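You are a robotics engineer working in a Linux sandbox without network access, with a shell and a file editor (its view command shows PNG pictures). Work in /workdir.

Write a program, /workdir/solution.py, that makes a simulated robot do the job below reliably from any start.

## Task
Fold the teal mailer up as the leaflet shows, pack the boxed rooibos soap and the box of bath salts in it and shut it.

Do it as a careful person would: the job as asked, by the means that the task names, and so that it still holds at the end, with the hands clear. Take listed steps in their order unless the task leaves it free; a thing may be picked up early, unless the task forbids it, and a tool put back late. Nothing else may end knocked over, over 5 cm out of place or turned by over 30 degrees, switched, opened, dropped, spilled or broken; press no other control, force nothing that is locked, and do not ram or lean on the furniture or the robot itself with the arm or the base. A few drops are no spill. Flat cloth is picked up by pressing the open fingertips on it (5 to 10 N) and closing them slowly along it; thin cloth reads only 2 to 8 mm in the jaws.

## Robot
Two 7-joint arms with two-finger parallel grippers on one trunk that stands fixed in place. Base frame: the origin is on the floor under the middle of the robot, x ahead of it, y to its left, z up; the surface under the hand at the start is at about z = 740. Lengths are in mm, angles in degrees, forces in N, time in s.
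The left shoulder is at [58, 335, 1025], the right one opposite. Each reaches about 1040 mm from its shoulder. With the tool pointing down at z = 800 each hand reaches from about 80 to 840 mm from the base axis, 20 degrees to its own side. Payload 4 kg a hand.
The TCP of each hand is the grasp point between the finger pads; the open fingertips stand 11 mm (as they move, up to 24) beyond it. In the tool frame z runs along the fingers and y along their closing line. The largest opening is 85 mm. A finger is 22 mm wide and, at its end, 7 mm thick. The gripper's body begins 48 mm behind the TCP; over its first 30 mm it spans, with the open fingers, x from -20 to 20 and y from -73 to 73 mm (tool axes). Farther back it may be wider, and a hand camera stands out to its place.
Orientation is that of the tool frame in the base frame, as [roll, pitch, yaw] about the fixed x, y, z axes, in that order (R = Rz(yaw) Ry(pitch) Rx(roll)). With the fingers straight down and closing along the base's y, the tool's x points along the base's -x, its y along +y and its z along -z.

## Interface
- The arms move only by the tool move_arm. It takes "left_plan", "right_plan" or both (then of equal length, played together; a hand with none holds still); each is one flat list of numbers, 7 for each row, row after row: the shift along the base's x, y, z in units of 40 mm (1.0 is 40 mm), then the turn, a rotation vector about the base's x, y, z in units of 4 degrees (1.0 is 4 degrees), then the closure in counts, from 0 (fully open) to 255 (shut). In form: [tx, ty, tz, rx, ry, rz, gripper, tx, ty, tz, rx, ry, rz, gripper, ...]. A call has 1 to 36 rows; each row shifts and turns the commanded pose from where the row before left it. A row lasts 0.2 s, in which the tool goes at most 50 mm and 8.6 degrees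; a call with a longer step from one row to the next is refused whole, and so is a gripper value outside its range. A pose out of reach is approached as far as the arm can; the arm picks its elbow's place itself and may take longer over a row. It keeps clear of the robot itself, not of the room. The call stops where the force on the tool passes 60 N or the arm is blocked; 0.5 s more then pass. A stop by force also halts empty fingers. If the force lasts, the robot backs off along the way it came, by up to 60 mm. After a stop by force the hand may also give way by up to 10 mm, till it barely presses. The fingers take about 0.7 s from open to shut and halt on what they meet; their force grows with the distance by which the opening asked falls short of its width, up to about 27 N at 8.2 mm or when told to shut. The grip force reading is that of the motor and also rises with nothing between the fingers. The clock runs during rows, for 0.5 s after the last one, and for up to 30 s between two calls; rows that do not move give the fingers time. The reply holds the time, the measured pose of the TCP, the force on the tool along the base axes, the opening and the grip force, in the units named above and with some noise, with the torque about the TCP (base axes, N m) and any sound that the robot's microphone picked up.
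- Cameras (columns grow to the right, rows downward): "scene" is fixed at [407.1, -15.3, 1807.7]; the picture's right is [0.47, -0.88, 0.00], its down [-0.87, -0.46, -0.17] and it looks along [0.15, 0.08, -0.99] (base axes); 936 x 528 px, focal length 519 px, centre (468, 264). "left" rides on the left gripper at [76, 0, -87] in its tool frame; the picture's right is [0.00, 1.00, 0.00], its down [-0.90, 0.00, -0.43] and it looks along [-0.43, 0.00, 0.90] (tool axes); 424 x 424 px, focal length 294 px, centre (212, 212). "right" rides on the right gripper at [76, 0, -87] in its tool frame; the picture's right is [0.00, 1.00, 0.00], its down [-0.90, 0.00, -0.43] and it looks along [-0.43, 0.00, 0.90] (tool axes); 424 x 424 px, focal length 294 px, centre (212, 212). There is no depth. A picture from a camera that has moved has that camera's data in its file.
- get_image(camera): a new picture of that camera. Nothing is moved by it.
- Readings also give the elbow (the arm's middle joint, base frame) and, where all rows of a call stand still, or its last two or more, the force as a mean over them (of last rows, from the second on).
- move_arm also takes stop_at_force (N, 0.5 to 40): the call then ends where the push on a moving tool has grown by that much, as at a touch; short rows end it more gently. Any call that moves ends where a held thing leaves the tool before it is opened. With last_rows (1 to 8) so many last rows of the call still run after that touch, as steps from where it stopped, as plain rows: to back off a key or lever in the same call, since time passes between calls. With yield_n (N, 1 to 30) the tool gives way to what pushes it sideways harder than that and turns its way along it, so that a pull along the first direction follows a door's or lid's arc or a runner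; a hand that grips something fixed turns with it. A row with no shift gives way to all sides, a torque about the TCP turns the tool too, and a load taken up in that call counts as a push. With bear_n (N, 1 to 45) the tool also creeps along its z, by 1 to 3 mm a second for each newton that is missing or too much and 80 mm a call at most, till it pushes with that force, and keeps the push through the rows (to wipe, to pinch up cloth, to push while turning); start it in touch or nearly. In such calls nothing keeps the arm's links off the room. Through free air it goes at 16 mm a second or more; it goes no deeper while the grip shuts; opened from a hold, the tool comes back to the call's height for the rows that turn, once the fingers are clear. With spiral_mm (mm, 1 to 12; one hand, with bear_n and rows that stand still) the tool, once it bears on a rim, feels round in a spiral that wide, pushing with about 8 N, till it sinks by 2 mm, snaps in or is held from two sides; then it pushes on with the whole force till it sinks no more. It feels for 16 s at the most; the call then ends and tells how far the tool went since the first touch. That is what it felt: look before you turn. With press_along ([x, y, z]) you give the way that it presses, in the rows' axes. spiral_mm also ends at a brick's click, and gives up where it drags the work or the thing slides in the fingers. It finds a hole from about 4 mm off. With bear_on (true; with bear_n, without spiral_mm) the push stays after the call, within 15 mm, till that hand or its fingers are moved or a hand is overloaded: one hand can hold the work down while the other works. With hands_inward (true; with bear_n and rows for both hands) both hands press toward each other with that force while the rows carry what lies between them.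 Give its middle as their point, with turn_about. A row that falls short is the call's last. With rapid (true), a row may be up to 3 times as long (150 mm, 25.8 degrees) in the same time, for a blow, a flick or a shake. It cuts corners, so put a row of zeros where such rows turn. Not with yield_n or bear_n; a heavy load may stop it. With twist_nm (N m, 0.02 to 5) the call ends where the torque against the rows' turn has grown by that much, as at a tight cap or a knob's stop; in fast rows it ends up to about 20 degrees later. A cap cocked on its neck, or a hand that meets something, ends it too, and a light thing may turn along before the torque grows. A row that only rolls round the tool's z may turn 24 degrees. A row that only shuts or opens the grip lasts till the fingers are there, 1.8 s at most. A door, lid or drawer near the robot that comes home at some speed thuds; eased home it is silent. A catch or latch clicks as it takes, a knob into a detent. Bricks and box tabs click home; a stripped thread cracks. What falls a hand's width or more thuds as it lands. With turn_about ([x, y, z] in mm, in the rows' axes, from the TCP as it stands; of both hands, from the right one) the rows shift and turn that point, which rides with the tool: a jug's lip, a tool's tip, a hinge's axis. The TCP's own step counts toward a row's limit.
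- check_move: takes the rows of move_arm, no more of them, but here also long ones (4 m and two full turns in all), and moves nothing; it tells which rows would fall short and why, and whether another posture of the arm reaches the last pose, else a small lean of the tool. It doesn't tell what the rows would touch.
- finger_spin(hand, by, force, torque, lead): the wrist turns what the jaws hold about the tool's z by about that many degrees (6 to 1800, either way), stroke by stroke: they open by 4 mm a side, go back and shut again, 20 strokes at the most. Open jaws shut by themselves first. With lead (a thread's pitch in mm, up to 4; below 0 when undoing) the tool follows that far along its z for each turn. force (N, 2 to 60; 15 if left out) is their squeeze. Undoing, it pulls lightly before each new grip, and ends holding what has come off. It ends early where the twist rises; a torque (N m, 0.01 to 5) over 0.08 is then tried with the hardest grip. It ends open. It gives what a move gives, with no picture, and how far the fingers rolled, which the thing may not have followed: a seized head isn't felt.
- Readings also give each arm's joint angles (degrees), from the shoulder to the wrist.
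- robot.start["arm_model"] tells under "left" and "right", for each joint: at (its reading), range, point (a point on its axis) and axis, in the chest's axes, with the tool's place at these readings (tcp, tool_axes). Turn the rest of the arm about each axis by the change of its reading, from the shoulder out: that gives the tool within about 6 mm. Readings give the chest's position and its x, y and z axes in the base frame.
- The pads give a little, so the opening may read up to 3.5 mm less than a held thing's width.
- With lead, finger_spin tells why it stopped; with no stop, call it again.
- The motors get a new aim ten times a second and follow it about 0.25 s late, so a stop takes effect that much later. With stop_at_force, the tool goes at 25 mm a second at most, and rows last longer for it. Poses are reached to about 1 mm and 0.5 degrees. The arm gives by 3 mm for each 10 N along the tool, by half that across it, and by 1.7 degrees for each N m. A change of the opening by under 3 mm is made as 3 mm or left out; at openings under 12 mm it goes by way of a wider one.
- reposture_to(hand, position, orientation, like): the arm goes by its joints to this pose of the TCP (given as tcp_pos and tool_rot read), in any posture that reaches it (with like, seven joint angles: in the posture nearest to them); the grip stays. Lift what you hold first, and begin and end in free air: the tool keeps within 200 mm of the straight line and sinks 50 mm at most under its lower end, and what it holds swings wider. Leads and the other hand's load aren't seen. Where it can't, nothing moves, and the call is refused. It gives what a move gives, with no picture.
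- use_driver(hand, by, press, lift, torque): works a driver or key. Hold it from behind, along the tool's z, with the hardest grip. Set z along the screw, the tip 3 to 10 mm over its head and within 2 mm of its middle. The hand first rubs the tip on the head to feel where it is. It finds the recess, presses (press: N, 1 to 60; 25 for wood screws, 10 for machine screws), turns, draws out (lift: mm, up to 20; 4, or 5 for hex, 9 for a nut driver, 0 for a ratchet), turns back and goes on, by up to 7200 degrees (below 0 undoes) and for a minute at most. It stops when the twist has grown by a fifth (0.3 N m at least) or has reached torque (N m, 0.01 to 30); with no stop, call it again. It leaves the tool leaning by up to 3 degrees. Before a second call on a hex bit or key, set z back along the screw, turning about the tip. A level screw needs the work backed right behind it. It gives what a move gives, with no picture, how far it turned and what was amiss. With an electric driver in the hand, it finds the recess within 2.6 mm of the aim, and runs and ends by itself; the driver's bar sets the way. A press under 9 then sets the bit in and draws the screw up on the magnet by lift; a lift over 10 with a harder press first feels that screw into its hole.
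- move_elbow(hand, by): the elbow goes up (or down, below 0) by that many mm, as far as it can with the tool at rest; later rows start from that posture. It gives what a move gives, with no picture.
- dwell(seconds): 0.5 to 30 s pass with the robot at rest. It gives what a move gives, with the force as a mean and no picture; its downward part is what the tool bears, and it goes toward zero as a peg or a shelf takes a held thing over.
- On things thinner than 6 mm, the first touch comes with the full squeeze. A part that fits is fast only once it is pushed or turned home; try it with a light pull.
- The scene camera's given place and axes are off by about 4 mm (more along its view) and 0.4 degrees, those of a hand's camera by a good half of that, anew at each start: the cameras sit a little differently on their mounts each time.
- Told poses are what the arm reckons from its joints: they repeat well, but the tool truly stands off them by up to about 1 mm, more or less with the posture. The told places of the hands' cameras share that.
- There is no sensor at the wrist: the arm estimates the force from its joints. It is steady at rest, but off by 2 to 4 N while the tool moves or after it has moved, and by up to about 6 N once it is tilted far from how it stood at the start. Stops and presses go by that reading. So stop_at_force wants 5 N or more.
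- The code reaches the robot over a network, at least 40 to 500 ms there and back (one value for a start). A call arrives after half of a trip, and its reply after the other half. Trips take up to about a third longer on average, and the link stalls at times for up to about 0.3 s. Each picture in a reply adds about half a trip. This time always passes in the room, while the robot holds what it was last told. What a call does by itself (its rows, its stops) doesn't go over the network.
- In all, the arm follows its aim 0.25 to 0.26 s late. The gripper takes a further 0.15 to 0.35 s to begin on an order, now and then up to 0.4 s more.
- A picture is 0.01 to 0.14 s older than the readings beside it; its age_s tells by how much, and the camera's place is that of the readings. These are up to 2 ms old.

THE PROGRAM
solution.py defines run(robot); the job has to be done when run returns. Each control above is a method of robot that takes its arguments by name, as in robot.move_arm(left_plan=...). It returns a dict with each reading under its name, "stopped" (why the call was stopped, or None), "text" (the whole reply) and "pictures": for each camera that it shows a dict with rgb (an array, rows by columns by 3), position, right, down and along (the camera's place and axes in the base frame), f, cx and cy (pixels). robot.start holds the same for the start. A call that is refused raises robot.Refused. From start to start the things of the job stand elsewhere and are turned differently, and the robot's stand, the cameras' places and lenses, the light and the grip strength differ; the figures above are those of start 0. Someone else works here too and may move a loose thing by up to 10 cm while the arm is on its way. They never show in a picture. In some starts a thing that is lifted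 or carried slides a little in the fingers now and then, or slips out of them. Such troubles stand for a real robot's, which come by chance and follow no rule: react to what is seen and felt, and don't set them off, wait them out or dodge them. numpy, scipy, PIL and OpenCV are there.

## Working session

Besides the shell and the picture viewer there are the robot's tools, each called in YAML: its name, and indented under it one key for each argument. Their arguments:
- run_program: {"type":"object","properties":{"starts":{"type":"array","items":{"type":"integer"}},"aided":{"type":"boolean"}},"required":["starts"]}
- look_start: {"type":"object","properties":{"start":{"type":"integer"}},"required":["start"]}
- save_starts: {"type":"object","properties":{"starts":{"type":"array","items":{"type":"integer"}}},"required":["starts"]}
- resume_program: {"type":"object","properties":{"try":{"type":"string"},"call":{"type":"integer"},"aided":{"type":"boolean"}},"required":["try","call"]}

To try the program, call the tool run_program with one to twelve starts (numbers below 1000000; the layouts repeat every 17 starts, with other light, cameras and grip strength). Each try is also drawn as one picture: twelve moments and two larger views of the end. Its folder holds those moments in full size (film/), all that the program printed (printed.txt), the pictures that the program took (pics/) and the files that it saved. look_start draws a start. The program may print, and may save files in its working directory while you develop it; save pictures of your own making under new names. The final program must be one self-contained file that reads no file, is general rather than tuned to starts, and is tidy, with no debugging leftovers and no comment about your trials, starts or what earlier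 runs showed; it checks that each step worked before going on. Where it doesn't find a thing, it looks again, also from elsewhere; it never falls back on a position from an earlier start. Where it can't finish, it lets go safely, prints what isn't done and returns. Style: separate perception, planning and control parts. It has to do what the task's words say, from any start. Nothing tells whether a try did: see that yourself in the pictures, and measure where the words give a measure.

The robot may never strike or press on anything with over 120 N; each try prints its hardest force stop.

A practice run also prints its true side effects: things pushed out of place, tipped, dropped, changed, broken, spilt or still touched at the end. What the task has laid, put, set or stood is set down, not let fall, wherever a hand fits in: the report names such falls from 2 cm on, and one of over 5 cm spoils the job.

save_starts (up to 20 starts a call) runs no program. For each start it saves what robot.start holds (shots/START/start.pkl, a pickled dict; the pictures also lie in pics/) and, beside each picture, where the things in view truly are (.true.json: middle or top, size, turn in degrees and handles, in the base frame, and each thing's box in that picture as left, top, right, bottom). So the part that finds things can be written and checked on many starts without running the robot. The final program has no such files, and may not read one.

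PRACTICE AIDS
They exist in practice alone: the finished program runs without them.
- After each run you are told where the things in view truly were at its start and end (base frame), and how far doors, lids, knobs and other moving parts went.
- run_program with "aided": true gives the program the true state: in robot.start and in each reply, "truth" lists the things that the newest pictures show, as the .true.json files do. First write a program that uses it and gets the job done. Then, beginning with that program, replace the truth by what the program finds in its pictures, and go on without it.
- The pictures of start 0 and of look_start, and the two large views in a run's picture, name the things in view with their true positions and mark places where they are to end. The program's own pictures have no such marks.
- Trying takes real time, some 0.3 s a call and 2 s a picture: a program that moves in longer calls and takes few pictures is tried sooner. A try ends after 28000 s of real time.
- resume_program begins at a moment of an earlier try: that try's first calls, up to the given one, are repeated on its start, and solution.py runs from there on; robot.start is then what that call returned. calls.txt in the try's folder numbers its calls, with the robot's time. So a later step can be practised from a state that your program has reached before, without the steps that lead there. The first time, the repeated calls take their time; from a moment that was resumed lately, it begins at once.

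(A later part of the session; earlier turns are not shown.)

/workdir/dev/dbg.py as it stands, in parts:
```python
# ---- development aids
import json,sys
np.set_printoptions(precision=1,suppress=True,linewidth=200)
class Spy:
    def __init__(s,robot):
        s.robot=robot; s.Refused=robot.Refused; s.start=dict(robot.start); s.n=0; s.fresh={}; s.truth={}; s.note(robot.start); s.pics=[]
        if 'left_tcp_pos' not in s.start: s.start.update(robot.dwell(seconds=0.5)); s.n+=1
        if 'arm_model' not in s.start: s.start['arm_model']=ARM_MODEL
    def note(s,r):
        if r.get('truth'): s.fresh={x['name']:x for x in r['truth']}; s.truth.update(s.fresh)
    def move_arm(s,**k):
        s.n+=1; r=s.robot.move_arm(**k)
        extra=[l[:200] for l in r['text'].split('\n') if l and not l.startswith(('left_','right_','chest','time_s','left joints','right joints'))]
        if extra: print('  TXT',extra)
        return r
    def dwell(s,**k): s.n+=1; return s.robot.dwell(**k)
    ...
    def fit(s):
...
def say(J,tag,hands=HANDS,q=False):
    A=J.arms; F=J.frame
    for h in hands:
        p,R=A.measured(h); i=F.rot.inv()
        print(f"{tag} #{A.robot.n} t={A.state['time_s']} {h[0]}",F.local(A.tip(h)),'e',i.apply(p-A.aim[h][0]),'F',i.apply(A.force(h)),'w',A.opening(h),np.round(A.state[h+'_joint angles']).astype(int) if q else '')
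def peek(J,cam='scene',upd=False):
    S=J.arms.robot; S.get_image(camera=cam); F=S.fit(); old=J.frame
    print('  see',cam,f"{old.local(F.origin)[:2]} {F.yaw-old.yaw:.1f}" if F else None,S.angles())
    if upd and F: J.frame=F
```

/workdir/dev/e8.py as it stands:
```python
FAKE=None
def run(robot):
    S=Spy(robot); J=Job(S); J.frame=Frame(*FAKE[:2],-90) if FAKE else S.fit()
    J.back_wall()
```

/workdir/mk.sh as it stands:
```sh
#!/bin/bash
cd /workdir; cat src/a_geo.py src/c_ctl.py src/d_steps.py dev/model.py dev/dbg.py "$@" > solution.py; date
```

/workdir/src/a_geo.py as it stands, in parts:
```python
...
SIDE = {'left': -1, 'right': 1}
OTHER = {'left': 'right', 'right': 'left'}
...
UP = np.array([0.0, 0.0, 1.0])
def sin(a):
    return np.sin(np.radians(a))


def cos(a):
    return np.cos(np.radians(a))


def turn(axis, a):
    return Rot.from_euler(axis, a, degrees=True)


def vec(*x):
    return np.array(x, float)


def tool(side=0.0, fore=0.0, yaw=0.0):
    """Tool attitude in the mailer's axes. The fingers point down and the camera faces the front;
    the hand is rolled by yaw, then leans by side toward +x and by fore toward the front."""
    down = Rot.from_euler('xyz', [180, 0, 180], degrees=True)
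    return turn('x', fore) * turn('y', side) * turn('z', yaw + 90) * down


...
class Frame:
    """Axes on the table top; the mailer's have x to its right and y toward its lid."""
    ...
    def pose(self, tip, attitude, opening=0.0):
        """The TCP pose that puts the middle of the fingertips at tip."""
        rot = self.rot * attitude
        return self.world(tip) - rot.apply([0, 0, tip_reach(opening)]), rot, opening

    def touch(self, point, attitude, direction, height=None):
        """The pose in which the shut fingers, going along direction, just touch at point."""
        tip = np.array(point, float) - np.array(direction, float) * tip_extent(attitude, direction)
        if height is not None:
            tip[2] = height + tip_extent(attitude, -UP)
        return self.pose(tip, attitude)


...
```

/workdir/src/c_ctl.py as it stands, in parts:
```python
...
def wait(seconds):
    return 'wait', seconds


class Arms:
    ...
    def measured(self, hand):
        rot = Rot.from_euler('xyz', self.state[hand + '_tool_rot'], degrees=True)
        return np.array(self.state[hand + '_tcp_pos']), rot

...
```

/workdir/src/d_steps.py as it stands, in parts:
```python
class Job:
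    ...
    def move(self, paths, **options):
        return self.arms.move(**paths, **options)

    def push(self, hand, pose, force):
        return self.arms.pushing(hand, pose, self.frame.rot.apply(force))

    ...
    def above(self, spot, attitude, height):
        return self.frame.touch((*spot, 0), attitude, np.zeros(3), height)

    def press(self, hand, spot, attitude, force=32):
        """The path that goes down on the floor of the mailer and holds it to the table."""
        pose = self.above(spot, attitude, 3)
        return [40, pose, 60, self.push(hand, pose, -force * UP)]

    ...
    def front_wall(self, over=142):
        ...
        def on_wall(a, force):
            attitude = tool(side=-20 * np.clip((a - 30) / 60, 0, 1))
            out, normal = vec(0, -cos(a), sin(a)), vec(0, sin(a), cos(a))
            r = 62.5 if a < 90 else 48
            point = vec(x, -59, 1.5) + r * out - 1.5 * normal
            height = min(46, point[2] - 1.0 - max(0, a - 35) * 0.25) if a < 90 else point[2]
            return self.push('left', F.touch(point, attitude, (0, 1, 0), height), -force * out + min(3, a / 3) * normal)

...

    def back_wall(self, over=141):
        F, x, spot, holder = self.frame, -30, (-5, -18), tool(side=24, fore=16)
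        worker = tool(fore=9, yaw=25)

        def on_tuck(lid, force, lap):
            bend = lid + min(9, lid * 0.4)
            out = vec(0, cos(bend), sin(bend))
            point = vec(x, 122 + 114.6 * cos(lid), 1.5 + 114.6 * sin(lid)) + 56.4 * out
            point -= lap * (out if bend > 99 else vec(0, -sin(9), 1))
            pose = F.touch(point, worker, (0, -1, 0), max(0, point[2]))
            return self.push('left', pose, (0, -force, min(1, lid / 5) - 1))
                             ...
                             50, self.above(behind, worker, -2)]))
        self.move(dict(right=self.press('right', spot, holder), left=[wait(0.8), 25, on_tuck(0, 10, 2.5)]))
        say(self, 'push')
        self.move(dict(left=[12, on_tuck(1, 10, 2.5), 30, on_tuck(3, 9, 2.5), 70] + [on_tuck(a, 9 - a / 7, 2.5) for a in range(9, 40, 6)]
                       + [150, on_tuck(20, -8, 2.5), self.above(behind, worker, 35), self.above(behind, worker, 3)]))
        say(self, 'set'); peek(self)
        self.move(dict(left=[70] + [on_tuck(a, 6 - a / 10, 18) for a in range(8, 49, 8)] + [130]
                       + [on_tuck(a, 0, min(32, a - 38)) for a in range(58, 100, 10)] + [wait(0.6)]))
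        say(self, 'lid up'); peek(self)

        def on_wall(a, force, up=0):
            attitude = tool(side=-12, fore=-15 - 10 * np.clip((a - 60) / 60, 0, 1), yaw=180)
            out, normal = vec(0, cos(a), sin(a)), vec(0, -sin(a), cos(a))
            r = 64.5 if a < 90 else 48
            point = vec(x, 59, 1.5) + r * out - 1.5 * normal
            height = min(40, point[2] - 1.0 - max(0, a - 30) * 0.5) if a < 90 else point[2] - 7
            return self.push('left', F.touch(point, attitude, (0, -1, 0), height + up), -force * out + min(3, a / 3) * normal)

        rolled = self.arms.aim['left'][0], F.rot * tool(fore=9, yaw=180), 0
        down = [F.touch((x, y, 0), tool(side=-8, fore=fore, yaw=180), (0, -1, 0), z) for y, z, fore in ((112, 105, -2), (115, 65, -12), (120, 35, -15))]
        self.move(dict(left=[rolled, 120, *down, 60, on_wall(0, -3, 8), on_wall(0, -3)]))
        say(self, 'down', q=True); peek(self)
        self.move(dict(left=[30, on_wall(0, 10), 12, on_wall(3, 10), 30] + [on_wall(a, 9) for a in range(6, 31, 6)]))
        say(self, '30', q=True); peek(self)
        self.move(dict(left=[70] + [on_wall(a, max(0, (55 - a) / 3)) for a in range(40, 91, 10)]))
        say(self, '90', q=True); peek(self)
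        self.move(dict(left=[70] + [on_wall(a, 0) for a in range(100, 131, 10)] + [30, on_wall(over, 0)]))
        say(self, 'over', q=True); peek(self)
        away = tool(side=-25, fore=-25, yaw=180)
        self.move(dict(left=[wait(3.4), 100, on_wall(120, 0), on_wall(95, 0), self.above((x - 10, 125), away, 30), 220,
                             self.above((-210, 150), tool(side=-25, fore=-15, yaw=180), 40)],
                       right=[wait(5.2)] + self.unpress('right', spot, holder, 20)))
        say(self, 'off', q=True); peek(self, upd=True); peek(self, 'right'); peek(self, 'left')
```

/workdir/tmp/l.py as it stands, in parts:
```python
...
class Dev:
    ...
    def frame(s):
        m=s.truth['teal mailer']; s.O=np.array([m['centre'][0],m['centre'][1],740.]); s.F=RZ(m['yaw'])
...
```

resume_program:
  try: "016_start0"
  call: 11
  aided: true

```text
start 0: the program ran to its end; ended at 66 s after 18 calls; force stops 1, the hardest at 60 N; side effects: gift mailer front is still touched; gift mailer back is still touched; picture: runs/020_start0/film.png
truly, at the start (base frame, mm): teal mailer middle [577.0, 259.0, 741.0], turned -113.0 degrees; boxed rooibos soap middle [573.0, -173.0, 757.0], turned -58.0 degrees; teal mailer inside top [581.0, 257.0, 743.0], turned -113.0 degrees; box of bath salts middle [652.0, -125.0, 757.0], turned -58.0 degrees; teal mailer front wall middle [494.0, 295.0, 741.0], turned to 0.0 degrees (shut 90.0, open 0.0); toiletries board middle [612.0, -149.0, 744.0], turned -58.0 degrees; teal mailer left front ear middle [544.0, 405.0, 741.0], turned to -0.0 degrees (shut 90.0, open 0.0); teal mailer right front ear middle [447.0, 183.0, 741.0], turned to -0.0 degrees (shut 90.0, open 0.0); teal mailer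 left outer wall middle [629.0, 378.0, 741.0], turned to -0.0 degrees (shut 90.0, open 0.0); teal mailer right outer wall middle [525.0, 139.0, 741.0], turned to -0.0 degrees (shut 90.0, open 0.0); teal mailer back wall middle [660.0, 222.0, 741.0], turned to -0.0 degrees (shut 90.0, open 0.0); teal mailer left wall top middle [643.0, 410.0, 741.0], turned to 0.0 degrees (shut 90.0, open 0.0); teal mailer right wall top middle [512.0, 107.0, 741.0], turned to 0.0 degrees (shut 90.0, open 0.0); teal mailer left back ear middle [707.0, 334.0, 741.0], turned to 0.0 degrees (shut 90.0, open 0.0); teal mailer right back ear middle [611.0, 112.0, 741.0], turned to 0.0 degrees (shut 90.0, open 0.0); teal mailer left inner wall middle [657.0, 441.0, 741.0], turned to 0.0 degrees (shut 90.0, open 0.0)
truly, at the end (base frame, mm): teal mailer middle [425.0, 233.0, 751.0], turned -81.0 degrees; boxed rooibos soap middle [573.0, -173.0, 757.0], turned -58.0 degrees; teal mailer inside top [429.0, 234.0, 752.0], turned -81.0 degrees; box of bath salts middle [652.0, -125.0, 757.0], turned -58.0 degrees; teal mailer back wall middle [514.0, 248.0, 742.0], turned to 10.3 degrees (shut 90.0, open 0.0); teal mailer lid middle [580.0, 259.0, 787.0], turned to 49.5 degrees (shut 90.0, open 0.0); teal mailer left lid wing middle [563.0, 368.0, 788.0], turned to 0.0 degrees (shut 90.0, open 0.0); teal mailer right back ear middle [532.0, 128.0, 743.0], turned to 0.5 degrees (shut 90.0, open 0.0); teal mailer front wall middle [364.0, 223.0, 791.0], turned to 75.8 degrees (shut 90.0, open 0.0); teal mailer tuck flap middle [629.0, 267.0, 856.0], turned to 10.9 degrees (shut 90.0, open 0.0); teal mailer left back ear middle [493.0, 367.0, 743.0], turned to 1.0 degrees (shut 90.0, open 0.0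); teal mailer right outer wall middle [446.0, 105.0, 751.0], turned to 0.2 degrees (shut 90.0, open 0.0); teal mailer right lid wing middle [598.0, 150.0, 788.0], turned to 0.0 degrees (shut 90.0, open 0.0); teal mailer left outer wall middle [404.0, 362.0, 751.0], turned to 0.1 degrees (shut 90.0, open 0.0); teal mailer right wall top middle [451.0, 71.0, 751.0], turned to 0.1 degrees (shut 90.0, open 0.0); teal mailer left front ear middle [345.0, 343.0, 790.0], turned to -0.9 degrees (shut 90.0, open 0.0)
truly, parts that move: teal mailer front wall turns from 90 (shut) to 0 (open) degrees: 0 at the start, 0 to 77.6 on the way, 75.8 at the end; teal mailer left front ear turns from 90 (shut) to 0 (open) degrees: -0 at the start, -0.9 to -0 on the way, -0.9 at the end; teal mailer right front ear turns from 90 (shut) to 0 (open) degrees: -0 at the start, -0.9 to -0 on the way, -0.9 at the end; teal mailer left outer wall turns from 90 (shut) to 0 (open) degrees: -0 at the start, -0 to 0.5 on the way, 0.1 at the end; teal mailer right outer wall turns from 90 (shut) to 0 (open) degrees: -0 at the start, -0 to 0.7 on the way, 0.2 at the end; teal mailer back wall turns from 90 (shut) to 0 (open) degrees: -0 at the start, -0 to 32.7 on the way, 10.3 at the end; teal mailer left wall top turns from 90 (shut) to 0 (open) degrees: 0 at the start, 0 to 0 on the way, 0 at the end; teal mailer right wall top turns from 90 (shut) to 0 (open) degrees: 0 at the start, 0 to 0.2 on the way, 0.1 at the end
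#2 t=35.4 r [ -3.8 -18.4   5.8] e [-7.8  2.8 24.5] F [-0.6 -2.4 27.4] w 0.0 
set #3 t=40.5 l [-29.6 312.6   5.6] e [ 0.4 -0.3  0.6] F [1.  0.9 0.1] w 0.0 
set #3 t=40.5 r [ -3.8 -19.1   5.7] e [-7.9  2.  24.5] F [-0.5 -3.  27.4] w 0.0 
  see scene [-0.1 -0.8] 0.1 fw=78 lid=8
lid up #5 t=45.7 l [-30.1 111.4 140.8] e [-0.1 -0.2  0.4] F [-0.3  1.1  1.1] w 0.0 
lid up #5 t=45.7 r [ -3.8 -19.1   5.7] e [-7.9  2.  24.5] F [-0.6 -2.9 27.4] w 0.0 
  see scene [-0.1 -0.8] 0.1 bw=6 fw=78 lid=94
  TXT ['stops so far: 1, the hardest at 60 N', 'stopped in row 17 (left hand): the force on the tool passed its limit at 60 N (the readings are from after the stop); the commanded pose is now the measured one']
down #7 t=50.8 l [-31.4 132.3   3.6] e [0. 0. 0.] F [-0.1 -0.3  2.5] w 0.0 [ 11  71  34  43 -39  91  16]
down #7 t=50.8 r [ -3.2 -19.6   7. ] e [0. 0. 0.] F [ 0.1 -1.3  2.5] w 0.0 [ 44  56 -17  83  46  16  87]
  see scene [ 0.4 -2.2] 0.5 bw=2 fw=78 lid=93 tf=11
  TXT ['stops so far: 1, the hardest at 60 N']
30 #9 t=54.1 l [-31.4 122.6  32.7] e [-1.2  1.8 -0.2] F [-1.6  3.3  0. ] w 0.0 [ 12  66  33  50 -38  89  19]
30 #9 t=54.1 r [ -4.8 -21.5   9.8] e [-1.5 -1.8  2.8] F [ 2.4 -3.9  7.1] w 0.0 [ 43  56 -17  82  46  16  88]
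  see scene [-0.2 -6.7] 2.1 bw=10 fw=77 lid=81 tf=11
  TXT ['stops so far: 1, the hardest at 60 N']
90 #11 t=56.2 l [-30.3  71.1  47.2] e [-0.3  1.3  0.1] F [-1.2  2.4 -1.5] w 0.0 [ 14  62  33  58 -36  90  21]
90 #11 t=56.2 r [ -5.4 -22.4   8.1] e [-2.2 -2.7  1.1] F [-0.3 -3.5  5.6] w 0.0 [ 43  56 -17  82  46  16  88]
  see scene [  6.1 -46.5] 6.7 bw=33 fw=76 lid=65 tf=11
  TXT ['stops so far: 1, the hardest at 60 N']
over #13 t=58.3 l [-31.   32.4  31.1] e [-1.   0.6  0.9] F [-3.4  1.4  2.8] w 0.0 [ 14  63  34  62 -35  91  22]
over #13 t=58.3 r [ -3.6 -21.    7. ] e [-0.5 -1.3  0.1] F [-0.1 -3.4  5. ] w 0.0 [ 43  56 -17  82  46  16  88]
  see scene [ 19.1 -89.5] 14.6 bw=13 fw=76 lid=80 tf=11
  TXT ['left hand out of reach, approached as far as the arm can: row 26 (row 26: joint 4, 6 at its end (1 is at the shoulder); short by 33.0 mm and 2.0 degrees)', 'stops so far: 1, the hardest at 60 N']
off #15 t=65.0 l [-135.   137.    40.8] e [0. 0. 0.] F [ 0.3 -1.7  0.2] w 0.0 [-13  86  27   2 -47 117   9]
off #15 t=65.0 r [ -4.  -19.8   7. ] e [0. 0. 0.] F [-1.1 -1.6  5. ] w 0.0 [ 44  56 -17  82  46  16  88]
  see scene [ 19.1 -87.9] 14.6 bw=10 fw=76 lid=50 tf=11
  see right [0. 0.] 0.0 bw=10 fw=76 lid=50 tf=11
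  see left [0. 0.] 0.0 bw=10 fw=76 lid=50 tf=11
```

```bash
cd /workdir && ls runs/020_start0/pics runs/020_start0/film && python3 - <<'E'
from PIL import Image
import glob
fs=sorted(glob.glob('runs/020_start0/pics/*scene.png'))
W=Image.new('RGB',(1320,880))
for k,f in enumerate(fs[1:7]):
    W.paste(Image.open(f).convert('RGB').crop((290,80,510,300)).resize((440,440),Image.LANCZOS),((k%3)*440,(k//3)*440))
W.save('tmp/m.png')
E
```

```text
runs/020_start0/film:
00_29s.png
01_29s.png
02_35s.png
03_41s.png
04_46s.png
05_46s.png
06_51s.png
07_54s.png
08_56s.png
09_65s.png
10_65s.png
11_66s.png

runs/020_start0/pics:
017_scene.json
017_scene.png
023_scene.json
023_scene.png
026_scene.json
026_scene.png
028_scene.json
028_scene.png
030_scene.json
030_scene.png
032_scene.json
032_scene.png
034_scene.json
034_scene.png
037_scene.json
037_scene.png
038_right.json
038_right.png
039_left.json
039_left.png
```

View /workdir/tmp/m.png

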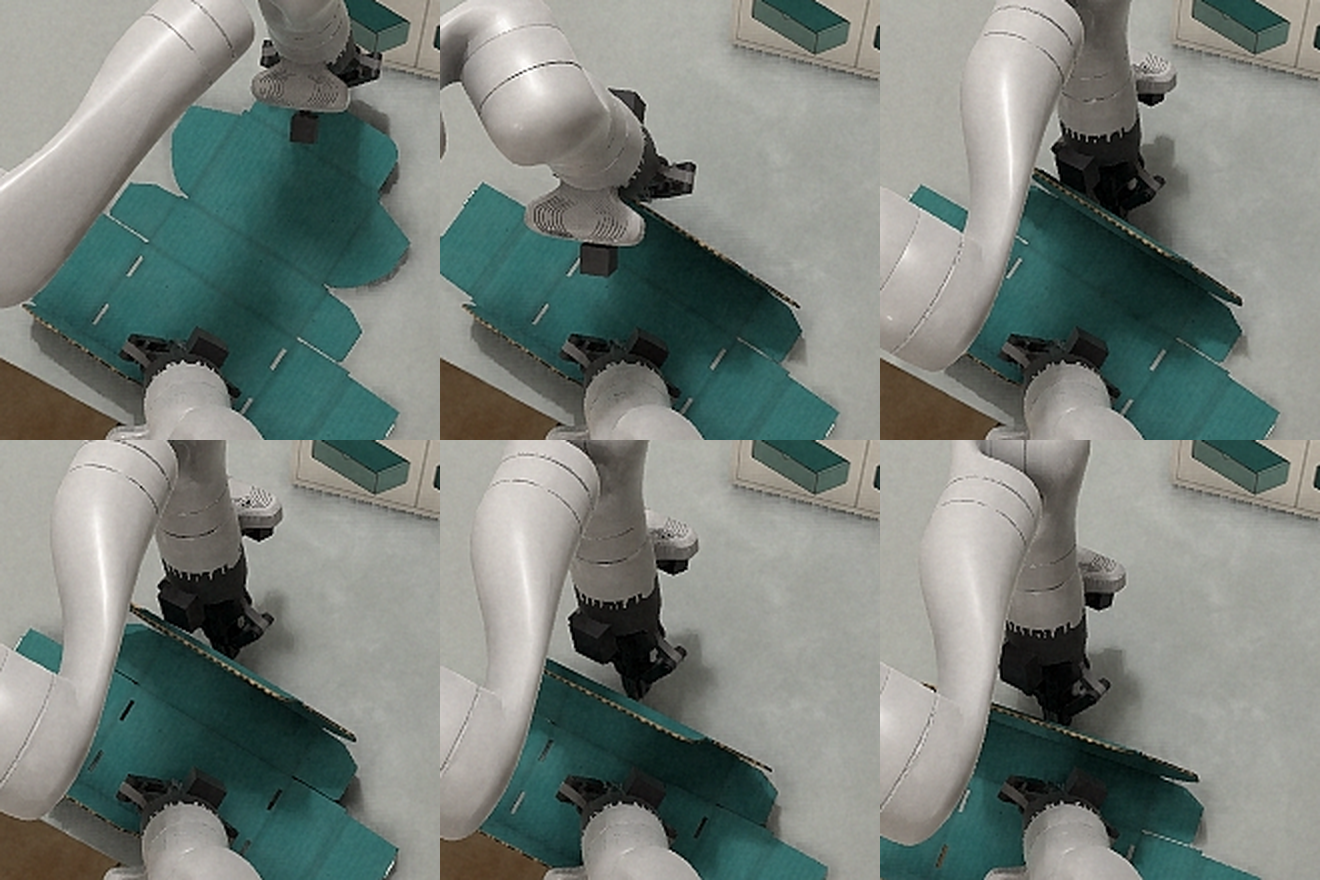

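```bash
cd /workdir && python3 - <<'E'
s=open('dev/dbg.py').read()
s=s.replace("        if extra: print('  TXT',extra)\n","""        extra=[l for l in extra if not l.startswith('stops so far')]
        if extra: print('  TXT',extra)
        if s.job:
            J=s.job
            with open('aims.jsonl','a') as f: f.write(json.dumps(dict(n=s.n,stopped=bool(r['stopped']),frame=[*J.frame.origin[:2],J.frame.yaw],aim={h:[list(a[0]),list(a[1].as_quat()),float(a[2])] for h,a in J.arms.aim.items()}))+'\\n')
""")
s=s.replace("s.n=0;","s.n=RESUME['call'] if RESUME else 0; s.job=None;")
s=s.replace("class Spy:","class Spy:",1).replace("import json,sys\n","import json,sys\nFAKE=None\n")
s+='''def begin(robot):
    S=Spy(robot); J=Job(S); S.job=J
    if FAKE: J.frame=Frame(*FAKE[2:5]) if len(FAKE)>2 else Frame(*FAKE[:2],-90); S.job=None
    elif RESUME and RESUME.get('aim'):
        J.frame=Frame(*RESUME['frame']); J.arms.aim={h:(np.array(a[0]),Rot.from_quat(a[1]),a[2]) for h,a in RESUME['aim'].items()}
        if S.fit() and RESUME.get('upd'): J.frame=S.fit()
    else: J.frame=S.fit()
    return J
'''
open('dev/dbg.py','w').write(s)
open('dev/res.py','w').write('''"""usage: res.py [try call [upd]] : writes dev/resume.py"""
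import sys,json,os
R=None
if len(sys.argv)>1:
    t,c=sys.argv[1],int(sys.argv[2]); R=dict(call=c,upd=len(sys.argv)>3); f=f'/workdir/runs/{t}/aims.jsonl'
    if os.path.exists(f):
        L=[json.loads(l) for l in open(f)]; L=[l for l in L if l['n']<=c]
        if L and not L[-1]['stopped']: R.update(aim=L[-1]['aim'],frame=L[-1]['frame'])
open('/workdir/dev/resume.py','w').write(f'RESUME={R!r}\\n'); print('aims' if R and 'aim' in R else 'no aims')
''')
open('mk.sh','w').write('#!/bin/bash\ncd /workdir; cat src/a_geo.py src/c_ctl.py src/d_steps.py dev/model.py dev/resume.py dev/dbg.py "$@" > solution.py; date\n')
s=open('src/d_steps.py').read()
s=s.replace('''    def back_wall(self, over=141):
        F, x, spot, holder = self.frame, -30, (-5, -18), tool(side=24, fore=16)
''','''    def raise_lid(self):
        F, x, spot, holder = self.frame, -30, (-5, -18), tool(side=24, fore=16)
''')
s=s.replace('''        say(self, 'lid up'); peek(self)

''','''        say(self, 'lid up'); peek(self)

    def back_wall(self, over=141):
        F, x, spot, holder = self.frame, -30, (-5, -18), tool(side=24, fore=16)

''')
s=s.replace('''        self.move(dict(left=[rolled, 120, *down, 60, on_wall(0, -3, 8), on_wall(0, -3)]))
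''','''        self.move(dict(left=[rolled, 120, *down[:2]])); say(self, 'd1', ['left'], q=True); peek(self)
        self.move(dict(left=[120, down[2]])); say(self, 'd2', ['left'], q=True); peek(self)
        self.move(dict(left=[60, on_wall(0, -3, 8)])); say(self, 'd3', ['left'], q=True); peek(self)
        if not self.move(dict(left=[20, on_wall(0, -3)])): return
''')
s=s.replace("self.above((-210, 150), tool(side=-25, fore=-15, yaw=180), 40)","self.above((-200, 110), tool(side=-25, fore=0, yaw=180), 40)")
open('src/d_steps.py','w').write(s)
open('dev/e8.py','w').write('''def run(robot):
    J=begin(robot)
    J.raise_lid()
    J.back_wall()
''')
E
sed -i 's/g\[.FAKE.\]=a/g["FAKE"]=a; g["RESUME"]=None/' dev/fake.py
python3 dev/res.py 016_start0 11; ./mk.sh dev/e8.py; python3 dev/fake.py 0 514 244
```

```text
no aims
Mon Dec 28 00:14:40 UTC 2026
time 37.599999999999994
```

resume_program:
  try: "016_start0"
  call: 11
  aided: true

```text
start 0: the program ran to its end; ended at 54 s after 13 calls; force stops 1, the hardest at 60 N; side effects: gift mailer is still touched; gift mailer lid is still touched; gift mailer flap is still touched; picture: runs/021_start0/film.png
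truly, at the start (base frame, mm): teal mailer middle [577.0, 259.0, 741.0], turned -113.0 degrees; boxed rooibos soap middle [573.0, -173.0, 757.0], turned -58.0 degrees; teal mailer inside top [581.0, 257.0, 743.0], turned -113.0 degrees; box of bath salts middle [652.0, -125.0, 757.0], turned -58.0 degrees; teal mailer front wall middle [494.0, 295.0, 741.0], turned to 0.0 degrees (shut 90.0, open 0.0); toiletries board middle [612.0, -149.0, 744.0], turned -58.0 degrees; teal mailer left front ear middle [544.0, 405.0, 741.0], turned to -0.0 degrees (shut 90.0, open 0.0); teal mailer right front ear middle [447.0, 183.0, 741.0], turned to -0.0 degrees (shut 90.0, open 0.0); teal mailer left outer wall middle [629.0, 378.0, 741.0], turned to -0.0 degrees (shut 90.0, open 0.0); teal mailer right outer wall middle [525.0, 139.0, 741.0], turned to -0.0 degrees (shut 90.0, open 0.0); teal mailer back wall middle [660.0, 222.0, 741.0], turned to -0.0 degrees (shut 90.0, open 0.0); teal mailer left wall top middle [643.0, 410.0, 741.0], turned to 0.0 degrees (shut 90.0, open 0.0); teal mailer right wall top middle [512.0, 107.0, 741.0], turned to 0.0 degrees (shut 90.0, open 0.0); teal mailer left back ear middle [707.0, 334.0, 741.0], turned to 0.0 degrees (shut 90.0, open 0.0); teal mailer right back ear middle [611.0, 112.0, 741.0], turned to 0.0 degrees (shut 90.0, open 0.0); teal mailer left inner wall middle [657.0, 441.0, 741.0], turned to 0.0 degrees (shut 90.0, open 0.0)
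truly, at the end (base frame, mm): teal mailer middle [511.0, 244.0, 741.0], turned -95.0 degrees; boxed rooibos soap middle [573.0, -173.0, 757.0], turned -58.0 degrees; box of bath salts middle [652.0, -125.0, 757.0], turned -58.0 degrees; teal mailer front wall middle [445.0, 250.0, 772.0], turned to 77.4 degrees (shut 90.0, open 0.0); teal mailer lid middle [629.0, 235.0, 801.0], turned to 91.9 degrees (shut 90.0, open 0.0); teal mailer back wall middle [601.0, 237.0, 742.0], turned to 1.8 degrees (shut 90.0, open 0.0); teal mailer left back ear middle [610.0, 358.0, 743.0], turned to 1.2 degrees (shut 90.0, open 0.0); teal mailer right front ear middle [435.0, 129.0, 771.0], turned to -0.9 degrees (shut 90.0, open 0.0); teal mailer right outer wall middle [500.0, 115.0, 742.0], turned to 0.3 degrees (shut 90.0, open 0.0); teal mailer tuck flap middle [617.0, 236.0, 885.0], turned to 13.2 degrees (shut 90.0, open 0.0); teal mailer left front ear middle [455.0, 371.0, 771.0], turned to -0.9 degrees (shut 90.0, open 0.0); teal mailer left outer wall middle [522.0, 374.0, 742.0], turned to 0.0 degrees (shut 90.0, open 0.0); teal mailer right lid wing middle [620.0, 125.0, 801.0], turned to 0.0 degrees (shut 90.0, open 0.0); teal mailer right wall top middle [498.0, 80.0, 742.0], turned to 0.1 degrees (shut 90.0, open 0.0); teal mailer right back ear middle [590.0, 116.0, 743.0], turned to 1.3 degrees (shut 90.0, open 0.0); teal mailer left wall top middle [525.0, 409.0, 742.0], turned to -0.0 degrees (shut 90.0, open 0.0)
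truly, parts that move: teal mailer front wall turns from 90 (shut) to 0 (open) degrees: 0 at the start, 0 to 77.6 on the way, 77.4 at the end; teal mailer left front ear turns from 90 (shut) to 0 (open) degrees: -0 at the start, -0.9 to -0 on the way, -0.9 at the end; teal mailer right front ear turns from 90 (shut) to 0 (open) degrees: -0 at the start, -0.9 to -0 on the way, -0.9 at the end; teal mailer left outer wall turns from 90 (shut) to 0 (open) degrees: -0 at the start, -0 to 0.1 on the way, 0 at the end; teal mailer right outer wall turns from 90 (shut) to 0 (open) degrees: -0 at the start, -0 to 0.5 on the way, 0.3 at the end; teal mailer back wall turns from 90 (shut) to 0 (open) degrees: -0 at the start, -0.3 to 6.1 on the way, 1.8 at the end; teal mailer left wall top turns from 90 (shut) to 0 (open) degrees: 0 at the start, 0 to 0 on the way, -0 at the end; teal mailer right wall top turns from 90 (shut) to 0 (open) degrees: 0 at the start, 0 to 0.2 on the way, 0.1 at the end
push #13 t=35.4 l [-29.7 304.9   1.6] e [-0.4  4.5  3. ] F [ 0.8 11.   2. ] w 0.0 
push #13 t=35.4 r [ -3.8 -18.4   5.8] e [-7.8  2.8 24.5] F [-0.6 -2.4 27.4] w 0.0 
set #14 t=40.5 l [-29.6 312.6   5.6] e [ 0.4 -0.3  0.6] F [1.  0.9 0.1] w 0.0 
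set #14 t=40.5 r [ -3.8 -19.1   5.7] e [-7.9  2.  24.5] F [-0.5 -3.  27.4] w 0.0 
  see scene [-0.1 -0.8] 0.1 fw=78 lid=8
lid up #16 t=45.7 l [-30.1 111.4 140.8] e [-0.1 -0.2  0.4] F [-0.3  1.1  1.1] w 0.0 
lid up #16 t=45.7 r [ -3.8 -19.1   5.7] e [-7.9  2.  24.5] F [-0.6 -2.9 27.4] w 0.0 
  see scene [-0.1 -0.8] 0.1 bw=6 fw=78 lid=94
d1 #18 t=49.2 l [-29.2 125.8  68.9] e [ 0.8 -0.1  0.7] F [ 0.1 -0.1  1.2] w 0.0 [ 21  66  56  53 -52  95  25]
  see scene [-0.1 -0.8] 0.1 bw=4 fw=78 lid=92
d2 #20 t=50.5 l [-32.1 132.4  57.2] e [-1.7  1.6 18.4] F [-1.1 -2.  27.2] w 0.0 [ 19  70  56  44 -53  99  21]
  see scene [-0.1 -0.8] 0.1 fw=78 lid=92
d3 #22 t=52.0 l [-29.4 146.1  51.5] e [ 1.8  9.7 40.2] F [ 3.9  8.  55.1] w 0.0 [ 16  72  54  40 -55 100  19]
  see scene [-0.2 -0.8] 0.1 fw=78 lbe=2 lid=79 tf=30
  TXT ['stopped in row 2 (left hand): the force on the tool passed its limit at 60 N (the readings are from after the stop); the commanded pose is now the measured one']
```

```bash
cd /workdir && python3 - <<'E'
s=open('src/d_steps.py').read()
i=s.index("        down = [F.touch"); j=s.index("        say(self, 'down', q=True); peek(self)\n        self.move(dict(left=[30, on_wall(0, 10)")
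s=s[:i]+'''        down = [F.touch((x, y, 0), tool(side=-8, fore=fore, yaw=180), (0, -1, 0), z)
                for y, z, fore in ((105, 105, -2), (98, 72, -12), (100, 48, -17), (108, 26, -17), (123, 14, -15))]
        if not self.move(dict(left=[rolled, 120, *down, 60, on_wall(0, -3, 5), 20, on_wall(0, -3)])): return
'''+s[j:]
s=s.replace("(-5, -18), tool(side=24, fore=16)","(-5, -22), tool(side=24, fore=20)")
s=s.replace("fore=-15 - 10 * np.clip((a - 60) / 60, 0, 1)","fore=-15 - 15 * np.clip((a - 50) / 60, 0, 1)")
s=s.replace("away = tool(side=-25, fore=-25, yaw=180)","away = tool(side=-20, fore=-20, yaw=180)")
open('src/d_steps.py','w').write(s)
E
./mk.sh dev/e8.py; python3 dev/fake.py 0 514 244
```

```text
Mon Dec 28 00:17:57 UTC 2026
time 35.0
```

resume_program:
  try: "016_start0"
  call: 11
  aided: true

```text
start 0: the program ran to its end; ended at 66 s after 18 calls; force stops 0; side effects: none; picture: runs/022_start0/film.png
truly, at the start (base frame, mm): teal mailer middle [577.0, 259.0, 741.0], turned -113.0 degrees; boxed rooibos soap middle [573.0, -173.0, 757.0], turned -58.0 degrees; teal mailer inside top [581.0, 257.0, 743.0], turned -113.0 degrees; box of bath salts middle [652.0, -125.0, 757.0], turned -58.0 degrees; teal mailer front wall middle [494.0, 295.0, 741.0], turned to 0.0 degrees (shut 90.0, open 0.0); toiletries board middle [612.0, -149.0, 744.0], turned -58.0 degrees; teal mailer left front ear middle [544.0, 405.0, 741.0], turned to -0.0 degrees (shut 90.0, open 0.0); teal mailer right front ear middle [447.0, 183.0, 741.0], turned to -0.0 degrees (shut 90.0, open 0.0); teal mailer left outer wall middle [629.0, 378.0, 741.0], turned to -0.0 degrees (shut 90.0, open 0.0); teal mailer right outer wall middle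 [525.0, 139.0, 741.0], turned to -0.0 degrees (shut 90.0, open 0.0); teal mailer back wall middle [660.0, 222.0, 741.0], turned to -0.0 degrees (shut 90.0, open 0.0); teal mailer left wall top middle [643.0, 410.0, 741.0], turned to 0.0 degrees (shut 90.0, open 0.0); teal mailer right wall top middle [512.0, 107.0, 741.0], turned to 0.0 degrees (shut 90.0, open 0.0); teal mailer left back ear middle [707.0, 334.0, 741.0], turned to 0.0 degrees (shut 90.0, open 0.0); teal mailer right back ear middle [611.0, 112.0, 741.0], turned to 0.0 degrees (shut 90.0, open 0.0); teal mailer left inner wall middle [657.0, 441.0, 741.0], turned to 0.0 degrees (shut 90.0, open 0.0)
truly, at the end (base frame, mm): teal mailer middle [513.0, 244.0, 741.0], turned -95.0 degrees; boxed rooibos soap middle [573.0, -173.0, 757.0], turned -58.0 degrees; box of bath salts middle [652.0, -125.0, 757.0], turned -58.0 degrees; teal mailer front wall middle [448.0, 250.0, 772.0], turned to 77.6 degrees (shut 90.0, open 0.0); teal mailer back wall middle [582.0, 238.0, 771.0], turned to 71.3 degrees (shut 90.0, open 0.0); teal mailer left back ear middle [592.0, 359.0, 770.0], turned to 0.0 degrees (shut 90.0, open 0.0); teal mailer left lid wing middle [617.0, 346.0, 857.0], turned to 1.4 degrees (shut 90.0, open 0.0); teal mailer right front ear middle [437.0, 129.0, 771.0], turned to -0.9 degrees (shut 90.0, open 0.0); teal mailer left inner wall middle [530.0, 443.0, 742.0], turned to -0.0 degrees (shut 90.0, open 0.0); teal mailer left front ear middle [458.0, 371.0, 771.0], turned to -0.9 degrees (shut 90.0, open 0.0); teal mailer left wall top middle [528.0, 408.0, 742.0], turned to -0.0 degrees (shut 90.0, open 0.0); teal mailer right outer wall middle [502.0, 115.0, 742.0], turned to 0.0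 degrees (shut 90.0, open 0.0); teal mailer lid middle [608.0, 236.0, 856.0], turned to 2.9 degrees (shut 90.0, open 0.0); teal mailer left outer wall middle [525.0, 374.0, 742.0], turned to 0.0 degrees (shut 90.0, open 0.0); teal mailer right back ear middle [571.0, 117.0, 770.0], turned to 0.0 degrees (shut 90.0, open 0.0); teal mailer right wall top middle [499.0, 80.0, 742.0], turned to 0.2 degrees (shut 90.0, open 0.0)
truly, parts that move: teal mailer front wall turns from 90 (shut) to 0 (open) degrees: 0 at the start, 0 to 77.6 on the way, 77.6 at the end; teal mailer left front ear turns from 90 (shut) to 0 (open) degrees: -0 at the start, -0.9 to -0 on the way, -0.9 at the end; teal mailer right front ear turns from 90 (shut) to 0 (open) degrees: -0 at the start, -0.9 to -0 on the way, -0.9 at the end; teal mailer left outer wall turns from 90 (shut) to 0 (open) degrees: -0 at the start, -0 to -0 on the way, 0 at the end; teal mailer right outer wall turns from 90 (shut) to 0 (open) degrees: -0 at the start, -0 to -0 on the way, 0 at the end; teal mailer back wall turns from 90 (shut) to 0 (open) degrees: -0 at the start, -0 to 133 on the way, 71.3 at the end; teal mailer left wall top turns from 90 (shut) to 0 (open) degrees: 0 at the start, 0 to 0 on the way, -0 at the end; teal mailer right wall top turns from 90 (shut) to 0 (open) degrees: 0 at the start, 0 to 0.2 on the way, 0.2 at the end
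push #13 t=35.5 l [-30.6 304.9   1.5] e [-1.3  4.4  2.9] F [1.4 9.6 1.9] w 0.0 
push #13 t=35.5 r [ -4.  -22.3   6.5] e [-7.8  2.1 24. ] F [-1.7 -3.1 26.6] w 0.0 
set #14 t=40.5 l [-29.9 312.8   5.5] e [ 0.  -0.1  0.5] F [1.  1.3 0.3] w 0.0 
set #14 t=40.5 r [ -4.  -22.7   6.5] e [-7.9  1.7 24. ] F [-1.6 -3.5 26.7] w 0.0 
  see scene [-0.1 -0.4] 0.2 fw=78 lid=9
lid up #16 t=45.8 l [-29.6 111.2 140.7] e [ 0.4 -0.4  0.3] F [-0.   1.2  2.3] w 0.0 
lid up #16 t=45.8 r [ -4.  -22.7   6.5] e [-7.9  1.7 24. ] F [-1.7 -3.4 26.7] w 0.0 
  see scene [-0.1 -0.5] 0.2 bw=6 fw=78 lid=94 tf=2
down #18 t=50.7 l [-29.8 135.9   4.8] e [ 0.3 -0.5  1. ] F [ 0.9 -0.1  2.6] w 0.0 [ 10  70  29  44 -36  89  16]
down #18 t=50.7 r [ -4.  -22.7   6.5] e [-7.9  1.7 24. ] F [-1.6 -3.4 26.8] w 0.0 [52 55 -6 86 48 10 80]
  see scene [ 0.  -0.5] 0.2 bw=2 fw=78 lid=94
30 #20 t=54.2 l [-30.3 124.1  34.1] e [-0.1  3.2  1.4] F [0.5 7.  1.5] w 0.0 [ 11  65  29  50 -35  87  18]
30 #20 t=54.2 r [ -4.  -22.9   6.5] e [-7.9  1.6 24. ] F [-1.7 -3.7 26.9] w 0.0 [52 55 -6 86 48 10 80]
  see scene [-0.1 -0.6] 0.1 bw=30 fw=78 lid=69
90 #22 t=56.2 l [-30.3  75.1  62.9] e [-0.3  5.4 15.1] F [-1.2  6.  20.9] w 0.0 [ 11  65  31  48 -34  99  16]
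90 #22 t=56.2 r [ -4.1 -23.    6.5] e [-8.   1.4 24. ] F [-2.  -3.2 26.2] w 0.0 [52 55 -5 86 48 10 80]
  see scene [-0.1 -0.6] 0.1 bw=82 fw=78 lid=53
over #24 t=58.3 l [-30.7  32.6  35.2] e [-0.6  0.9  4.3] F [-1.5  0.7  6.6] w 0.0 [ 12  66  30  55 -32  97  17]
over #24 t=58.3 r [ -4.1 -23.    6.5] e [-8.   1.4 24. ] F [-1.5 -3.5 26.6] w 0.0 [52 55 -5 86 48 10 80]
  see scene [-0.2 -0.6] 0.2 bw=133 fw=78 lid=-25
off #26 t=65.3 l [-199.6  109.5   43.6] e [ 0.3 -0.6  0.6] F [ 0.1 -3.  -0.7] w 0.0 [-12  61  25  59 -44  82  47]
off #26 t=65.3 r [ -4.4 -21.7  27. ] e [0.7 0.2 0.5] F [-0.4 -0.1 -0.1] w 0.0 [ 48  54 -13  83  47  18  84]
  see scene [ 0.1 -0.8] 0.3 bw=71 fw=78 lid=3
  see right [-0.  0.] 0.0 bw=71 fw=78 lid=3
  see left [-0.  0.] 0.0 bw=71 fw=78 lid=3
```

```bash
cd /workdir && python3 - <<'E'
s=open('src/d_steps.py').read()
i=s.index("    def back_wall(self")
s=s[:i]+'''    def back_wall(self, over=145):
        F, x = self.frame, -30

        def on_wall(a, r, force=0, lift=0):
            attitude = tool(side=-12, fore=-15 - 15 * np.clip((a - 50) / 60, 0, 1), yaw=180)
            out, normal = vec(0, cos(a), sin(a)), vec(0, -sin(a), cos(a))
            point = vec(x, 59, 1.5) + r * out - 1.5 * normal
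            height = max(-1, point[2] - 1 - 6 * np.clip(a / 30 - 1, 0, 1)) + lift
            return self.push('left', F.touch(point, attitude, (0, -1, 0), height), -force * out + min(3, a / 3) * normal)

        rolled = self.arms.aim['left'][0], F.rot * tool(fore=9, yaw=180), 0
        down = [F.touch((x, y, 0), tool(side=-8, fore=fore, yaw=180), (0, -1, 0), z)
                for y, z, fore in ((105, 105, -2), (98, 72, -12), (100, 48, -17), (108, 26, -17), (123, 14, -15))]
        if not self.move(dict(left=[rolled, 120, *down, 60, on_wall(0, 67, lift=5), 20, on_wall(0, 67)])): return
        self.move(dict(left=[30, on_wall(0, 64.5, 10), 12, on_wall(3, 64.5, 10), 40] + [on_wall(a, 64.5, 9) for a in range(7, 43, 7)]
                       + [100, on_wall(30, 74), on_wall(15, 76), on_wall(3, 74)]))
        say(self, 'under', ['left'], q=True); peek(self)
        self.move(dict(left=[70, on_wall(10, 62), on_wall(25, 58), on_wall(45, 50)] + [on_wall(a, 48) for a in range(60, 91, 15)]))
        say(self, '90', ['left'], q=True); peek(self)
        self.move(dict(left=[70] + [on_wall(a, 48) for a in range(105, 136, 15)] + [30, on_wall(over, 48)]))
        say(self, 'over', ['left'], q=True); peek(self)
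        self.move(dict(left=[wait(3.4), 100, on_wall(120, 48), on_wall(95, 48), self.above((x - 10, 125), tool(side=-20, fore=-20, yaw=180), 30),
                             220, self.above((-185, 125), tool(side=-40, fore=-5, yaw=195), 25)]))
        say(self, 'off', ['left'], q=True); peek(self, upd=True)

    def ears(self, hand, walls, over=152):
        F, s = self.frame, SIDE[hand]
        attitude = tool(side=50 * s, yaw=-205 * s)

        def on_ear(t, a, d=38, gap=0):
            wall = walls[t]
            along, inward = vec(0, t * cos(wall), sin(wall)), vec(0, -t * sin(wall), cos(wall))
            out, normal = vec(s * cos(a), 0, 0) + inward * sin(a), vec(-s * sin(a), 0, 0) + inward * cos(a)
            return F.touch(vec(95 * s, 59 * t, 1.5) + d * out - (1.5 + gap) * normal + (15 + 4 * sin(a)) * along, attitude, normal)

        for t in (1, -1):
            self.move({hand: [self.above((185 * s, 90 * t), attitude, 15), on_ear(t, 0, gap=14), 80]
                       + [on_ear(t, a) for a in range(0, 141, 20)] + [40, on_ear(t, over)]})
            say(self, 'ear', [hand], q=True); peek(self)
            self.move({hand: [wait(2.6), 120, on_ear(t, 125), on_ear(t, 100), on_ear(t, 75), 220, self.above((185 * s, 25 * t), attitude, 15)]})
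            peek(self)

    def roll_of(self, hand, rot):
        """The hand's roll in the mailer's axes, within the range that its wrist allows."""
        attitude = self.frame.rot.inv() * rot * tool().inv()
        yaw = attitude.as_euler('XYZ', degrees=True)[2] * -SIDE[hand]
        return ((yaw + 40) % 360 - 40) * -SIDE[hand]

    def rolling(self, hand, start, goal):
        """The path that rolls the hand on the spot from pose start to the roll of pose goal."""
        by = self.roll_of(hand, goal[1]) - self.roll_of(hand, start[1])
        return [(start[0], start[1] * turn('z', -by * k / 3), start[2]) for k in (1, 2, 3)] if abs(by) > 40 else []

    def swap(self, holder):
        """Hand the holding over to holder; the other hand goes out to its own side."""
        s, worker = SIDE[holder], OTHER[holder]
        spot, attitude = (30 * s, -10), tool(side=18 * s, yaw=-270 * s)
        p, rot = self.arms.measured(worker)
        up, ready = (p + 95 * UP, rot, 0), self.above((-190 * s, -10), tool(side=-25 * s, yaw=190 * s), 95)
        out = self.frame.pose((-190 * s, -10, 100), self.frame.rot.inv() * rot)
        first = self.above((185 * s, -10), tool(side=25 * s, yaw=-230 * s), 95)
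        self.move({worker: [60, (p + UP, rot, 0), 220, up, out, *self.rolling(worker, out, ready), ready],
                   holder: [wait(1), first, self.above(spot, attitude, 90), self.above(spot, attitude, 8), *self.press(holder, spot, attitude)]})
        say(self, 'swap', q=True); peek(self, upd=True)
'''
open('src/d_steps.py','w').write(s)
open('dev/e8.py','w').write('''def run(robot):
    J=begin(robot)
    J.back_wall()
    walls={-1:78,1:72}
    J.ears('left',walls)
    J.swap('left')
    J.ears('right',walls)
    peek(J,'left')
''')
E
python3 dev/res.py 022_start0 17; ./mk.sh dev/e8.py; python3 - <<'E'
exec(open('/workdir/src/a_geo.py').read())
for a in [(18,0,270),(24,20,0),(-25,5,190),(50,0,-205)]:
    print((tool(*a)*tool().inv()).as_euler('XYZ',degrees=True))
print((tool(0,0,10)*turn('z',-30)*tool().inv()).as_euler('XYZ',degrees=True))
E
cat > dev/e9.py <<'E'
def run(robot):
    J=begin(robot)
    J.front_wall(); J.raise_lid()
    J.back_wall()
    walls={-1:78,1:72}
    J.ears('left',walls)
    J.swap('left')
    J.ears('right',walls)
E
./mk.sh dev/e9.py;  python3 dev/fake.py 0 514 244; ./mk.sh dev/e8.py
```

```text
aims
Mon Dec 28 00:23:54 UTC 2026
[ -0.  18. -90.]
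[ 2.00000000e+01  2.40000000e+01 -1.27222187e-14]
[   5.  -25. -170.]
[ -0.  50. 155.]
[6.36110936e-15 0.00000000e+00 4.00000000e+01]
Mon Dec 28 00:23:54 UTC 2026
time 88.80000000000001
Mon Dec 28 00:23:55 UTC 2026
```

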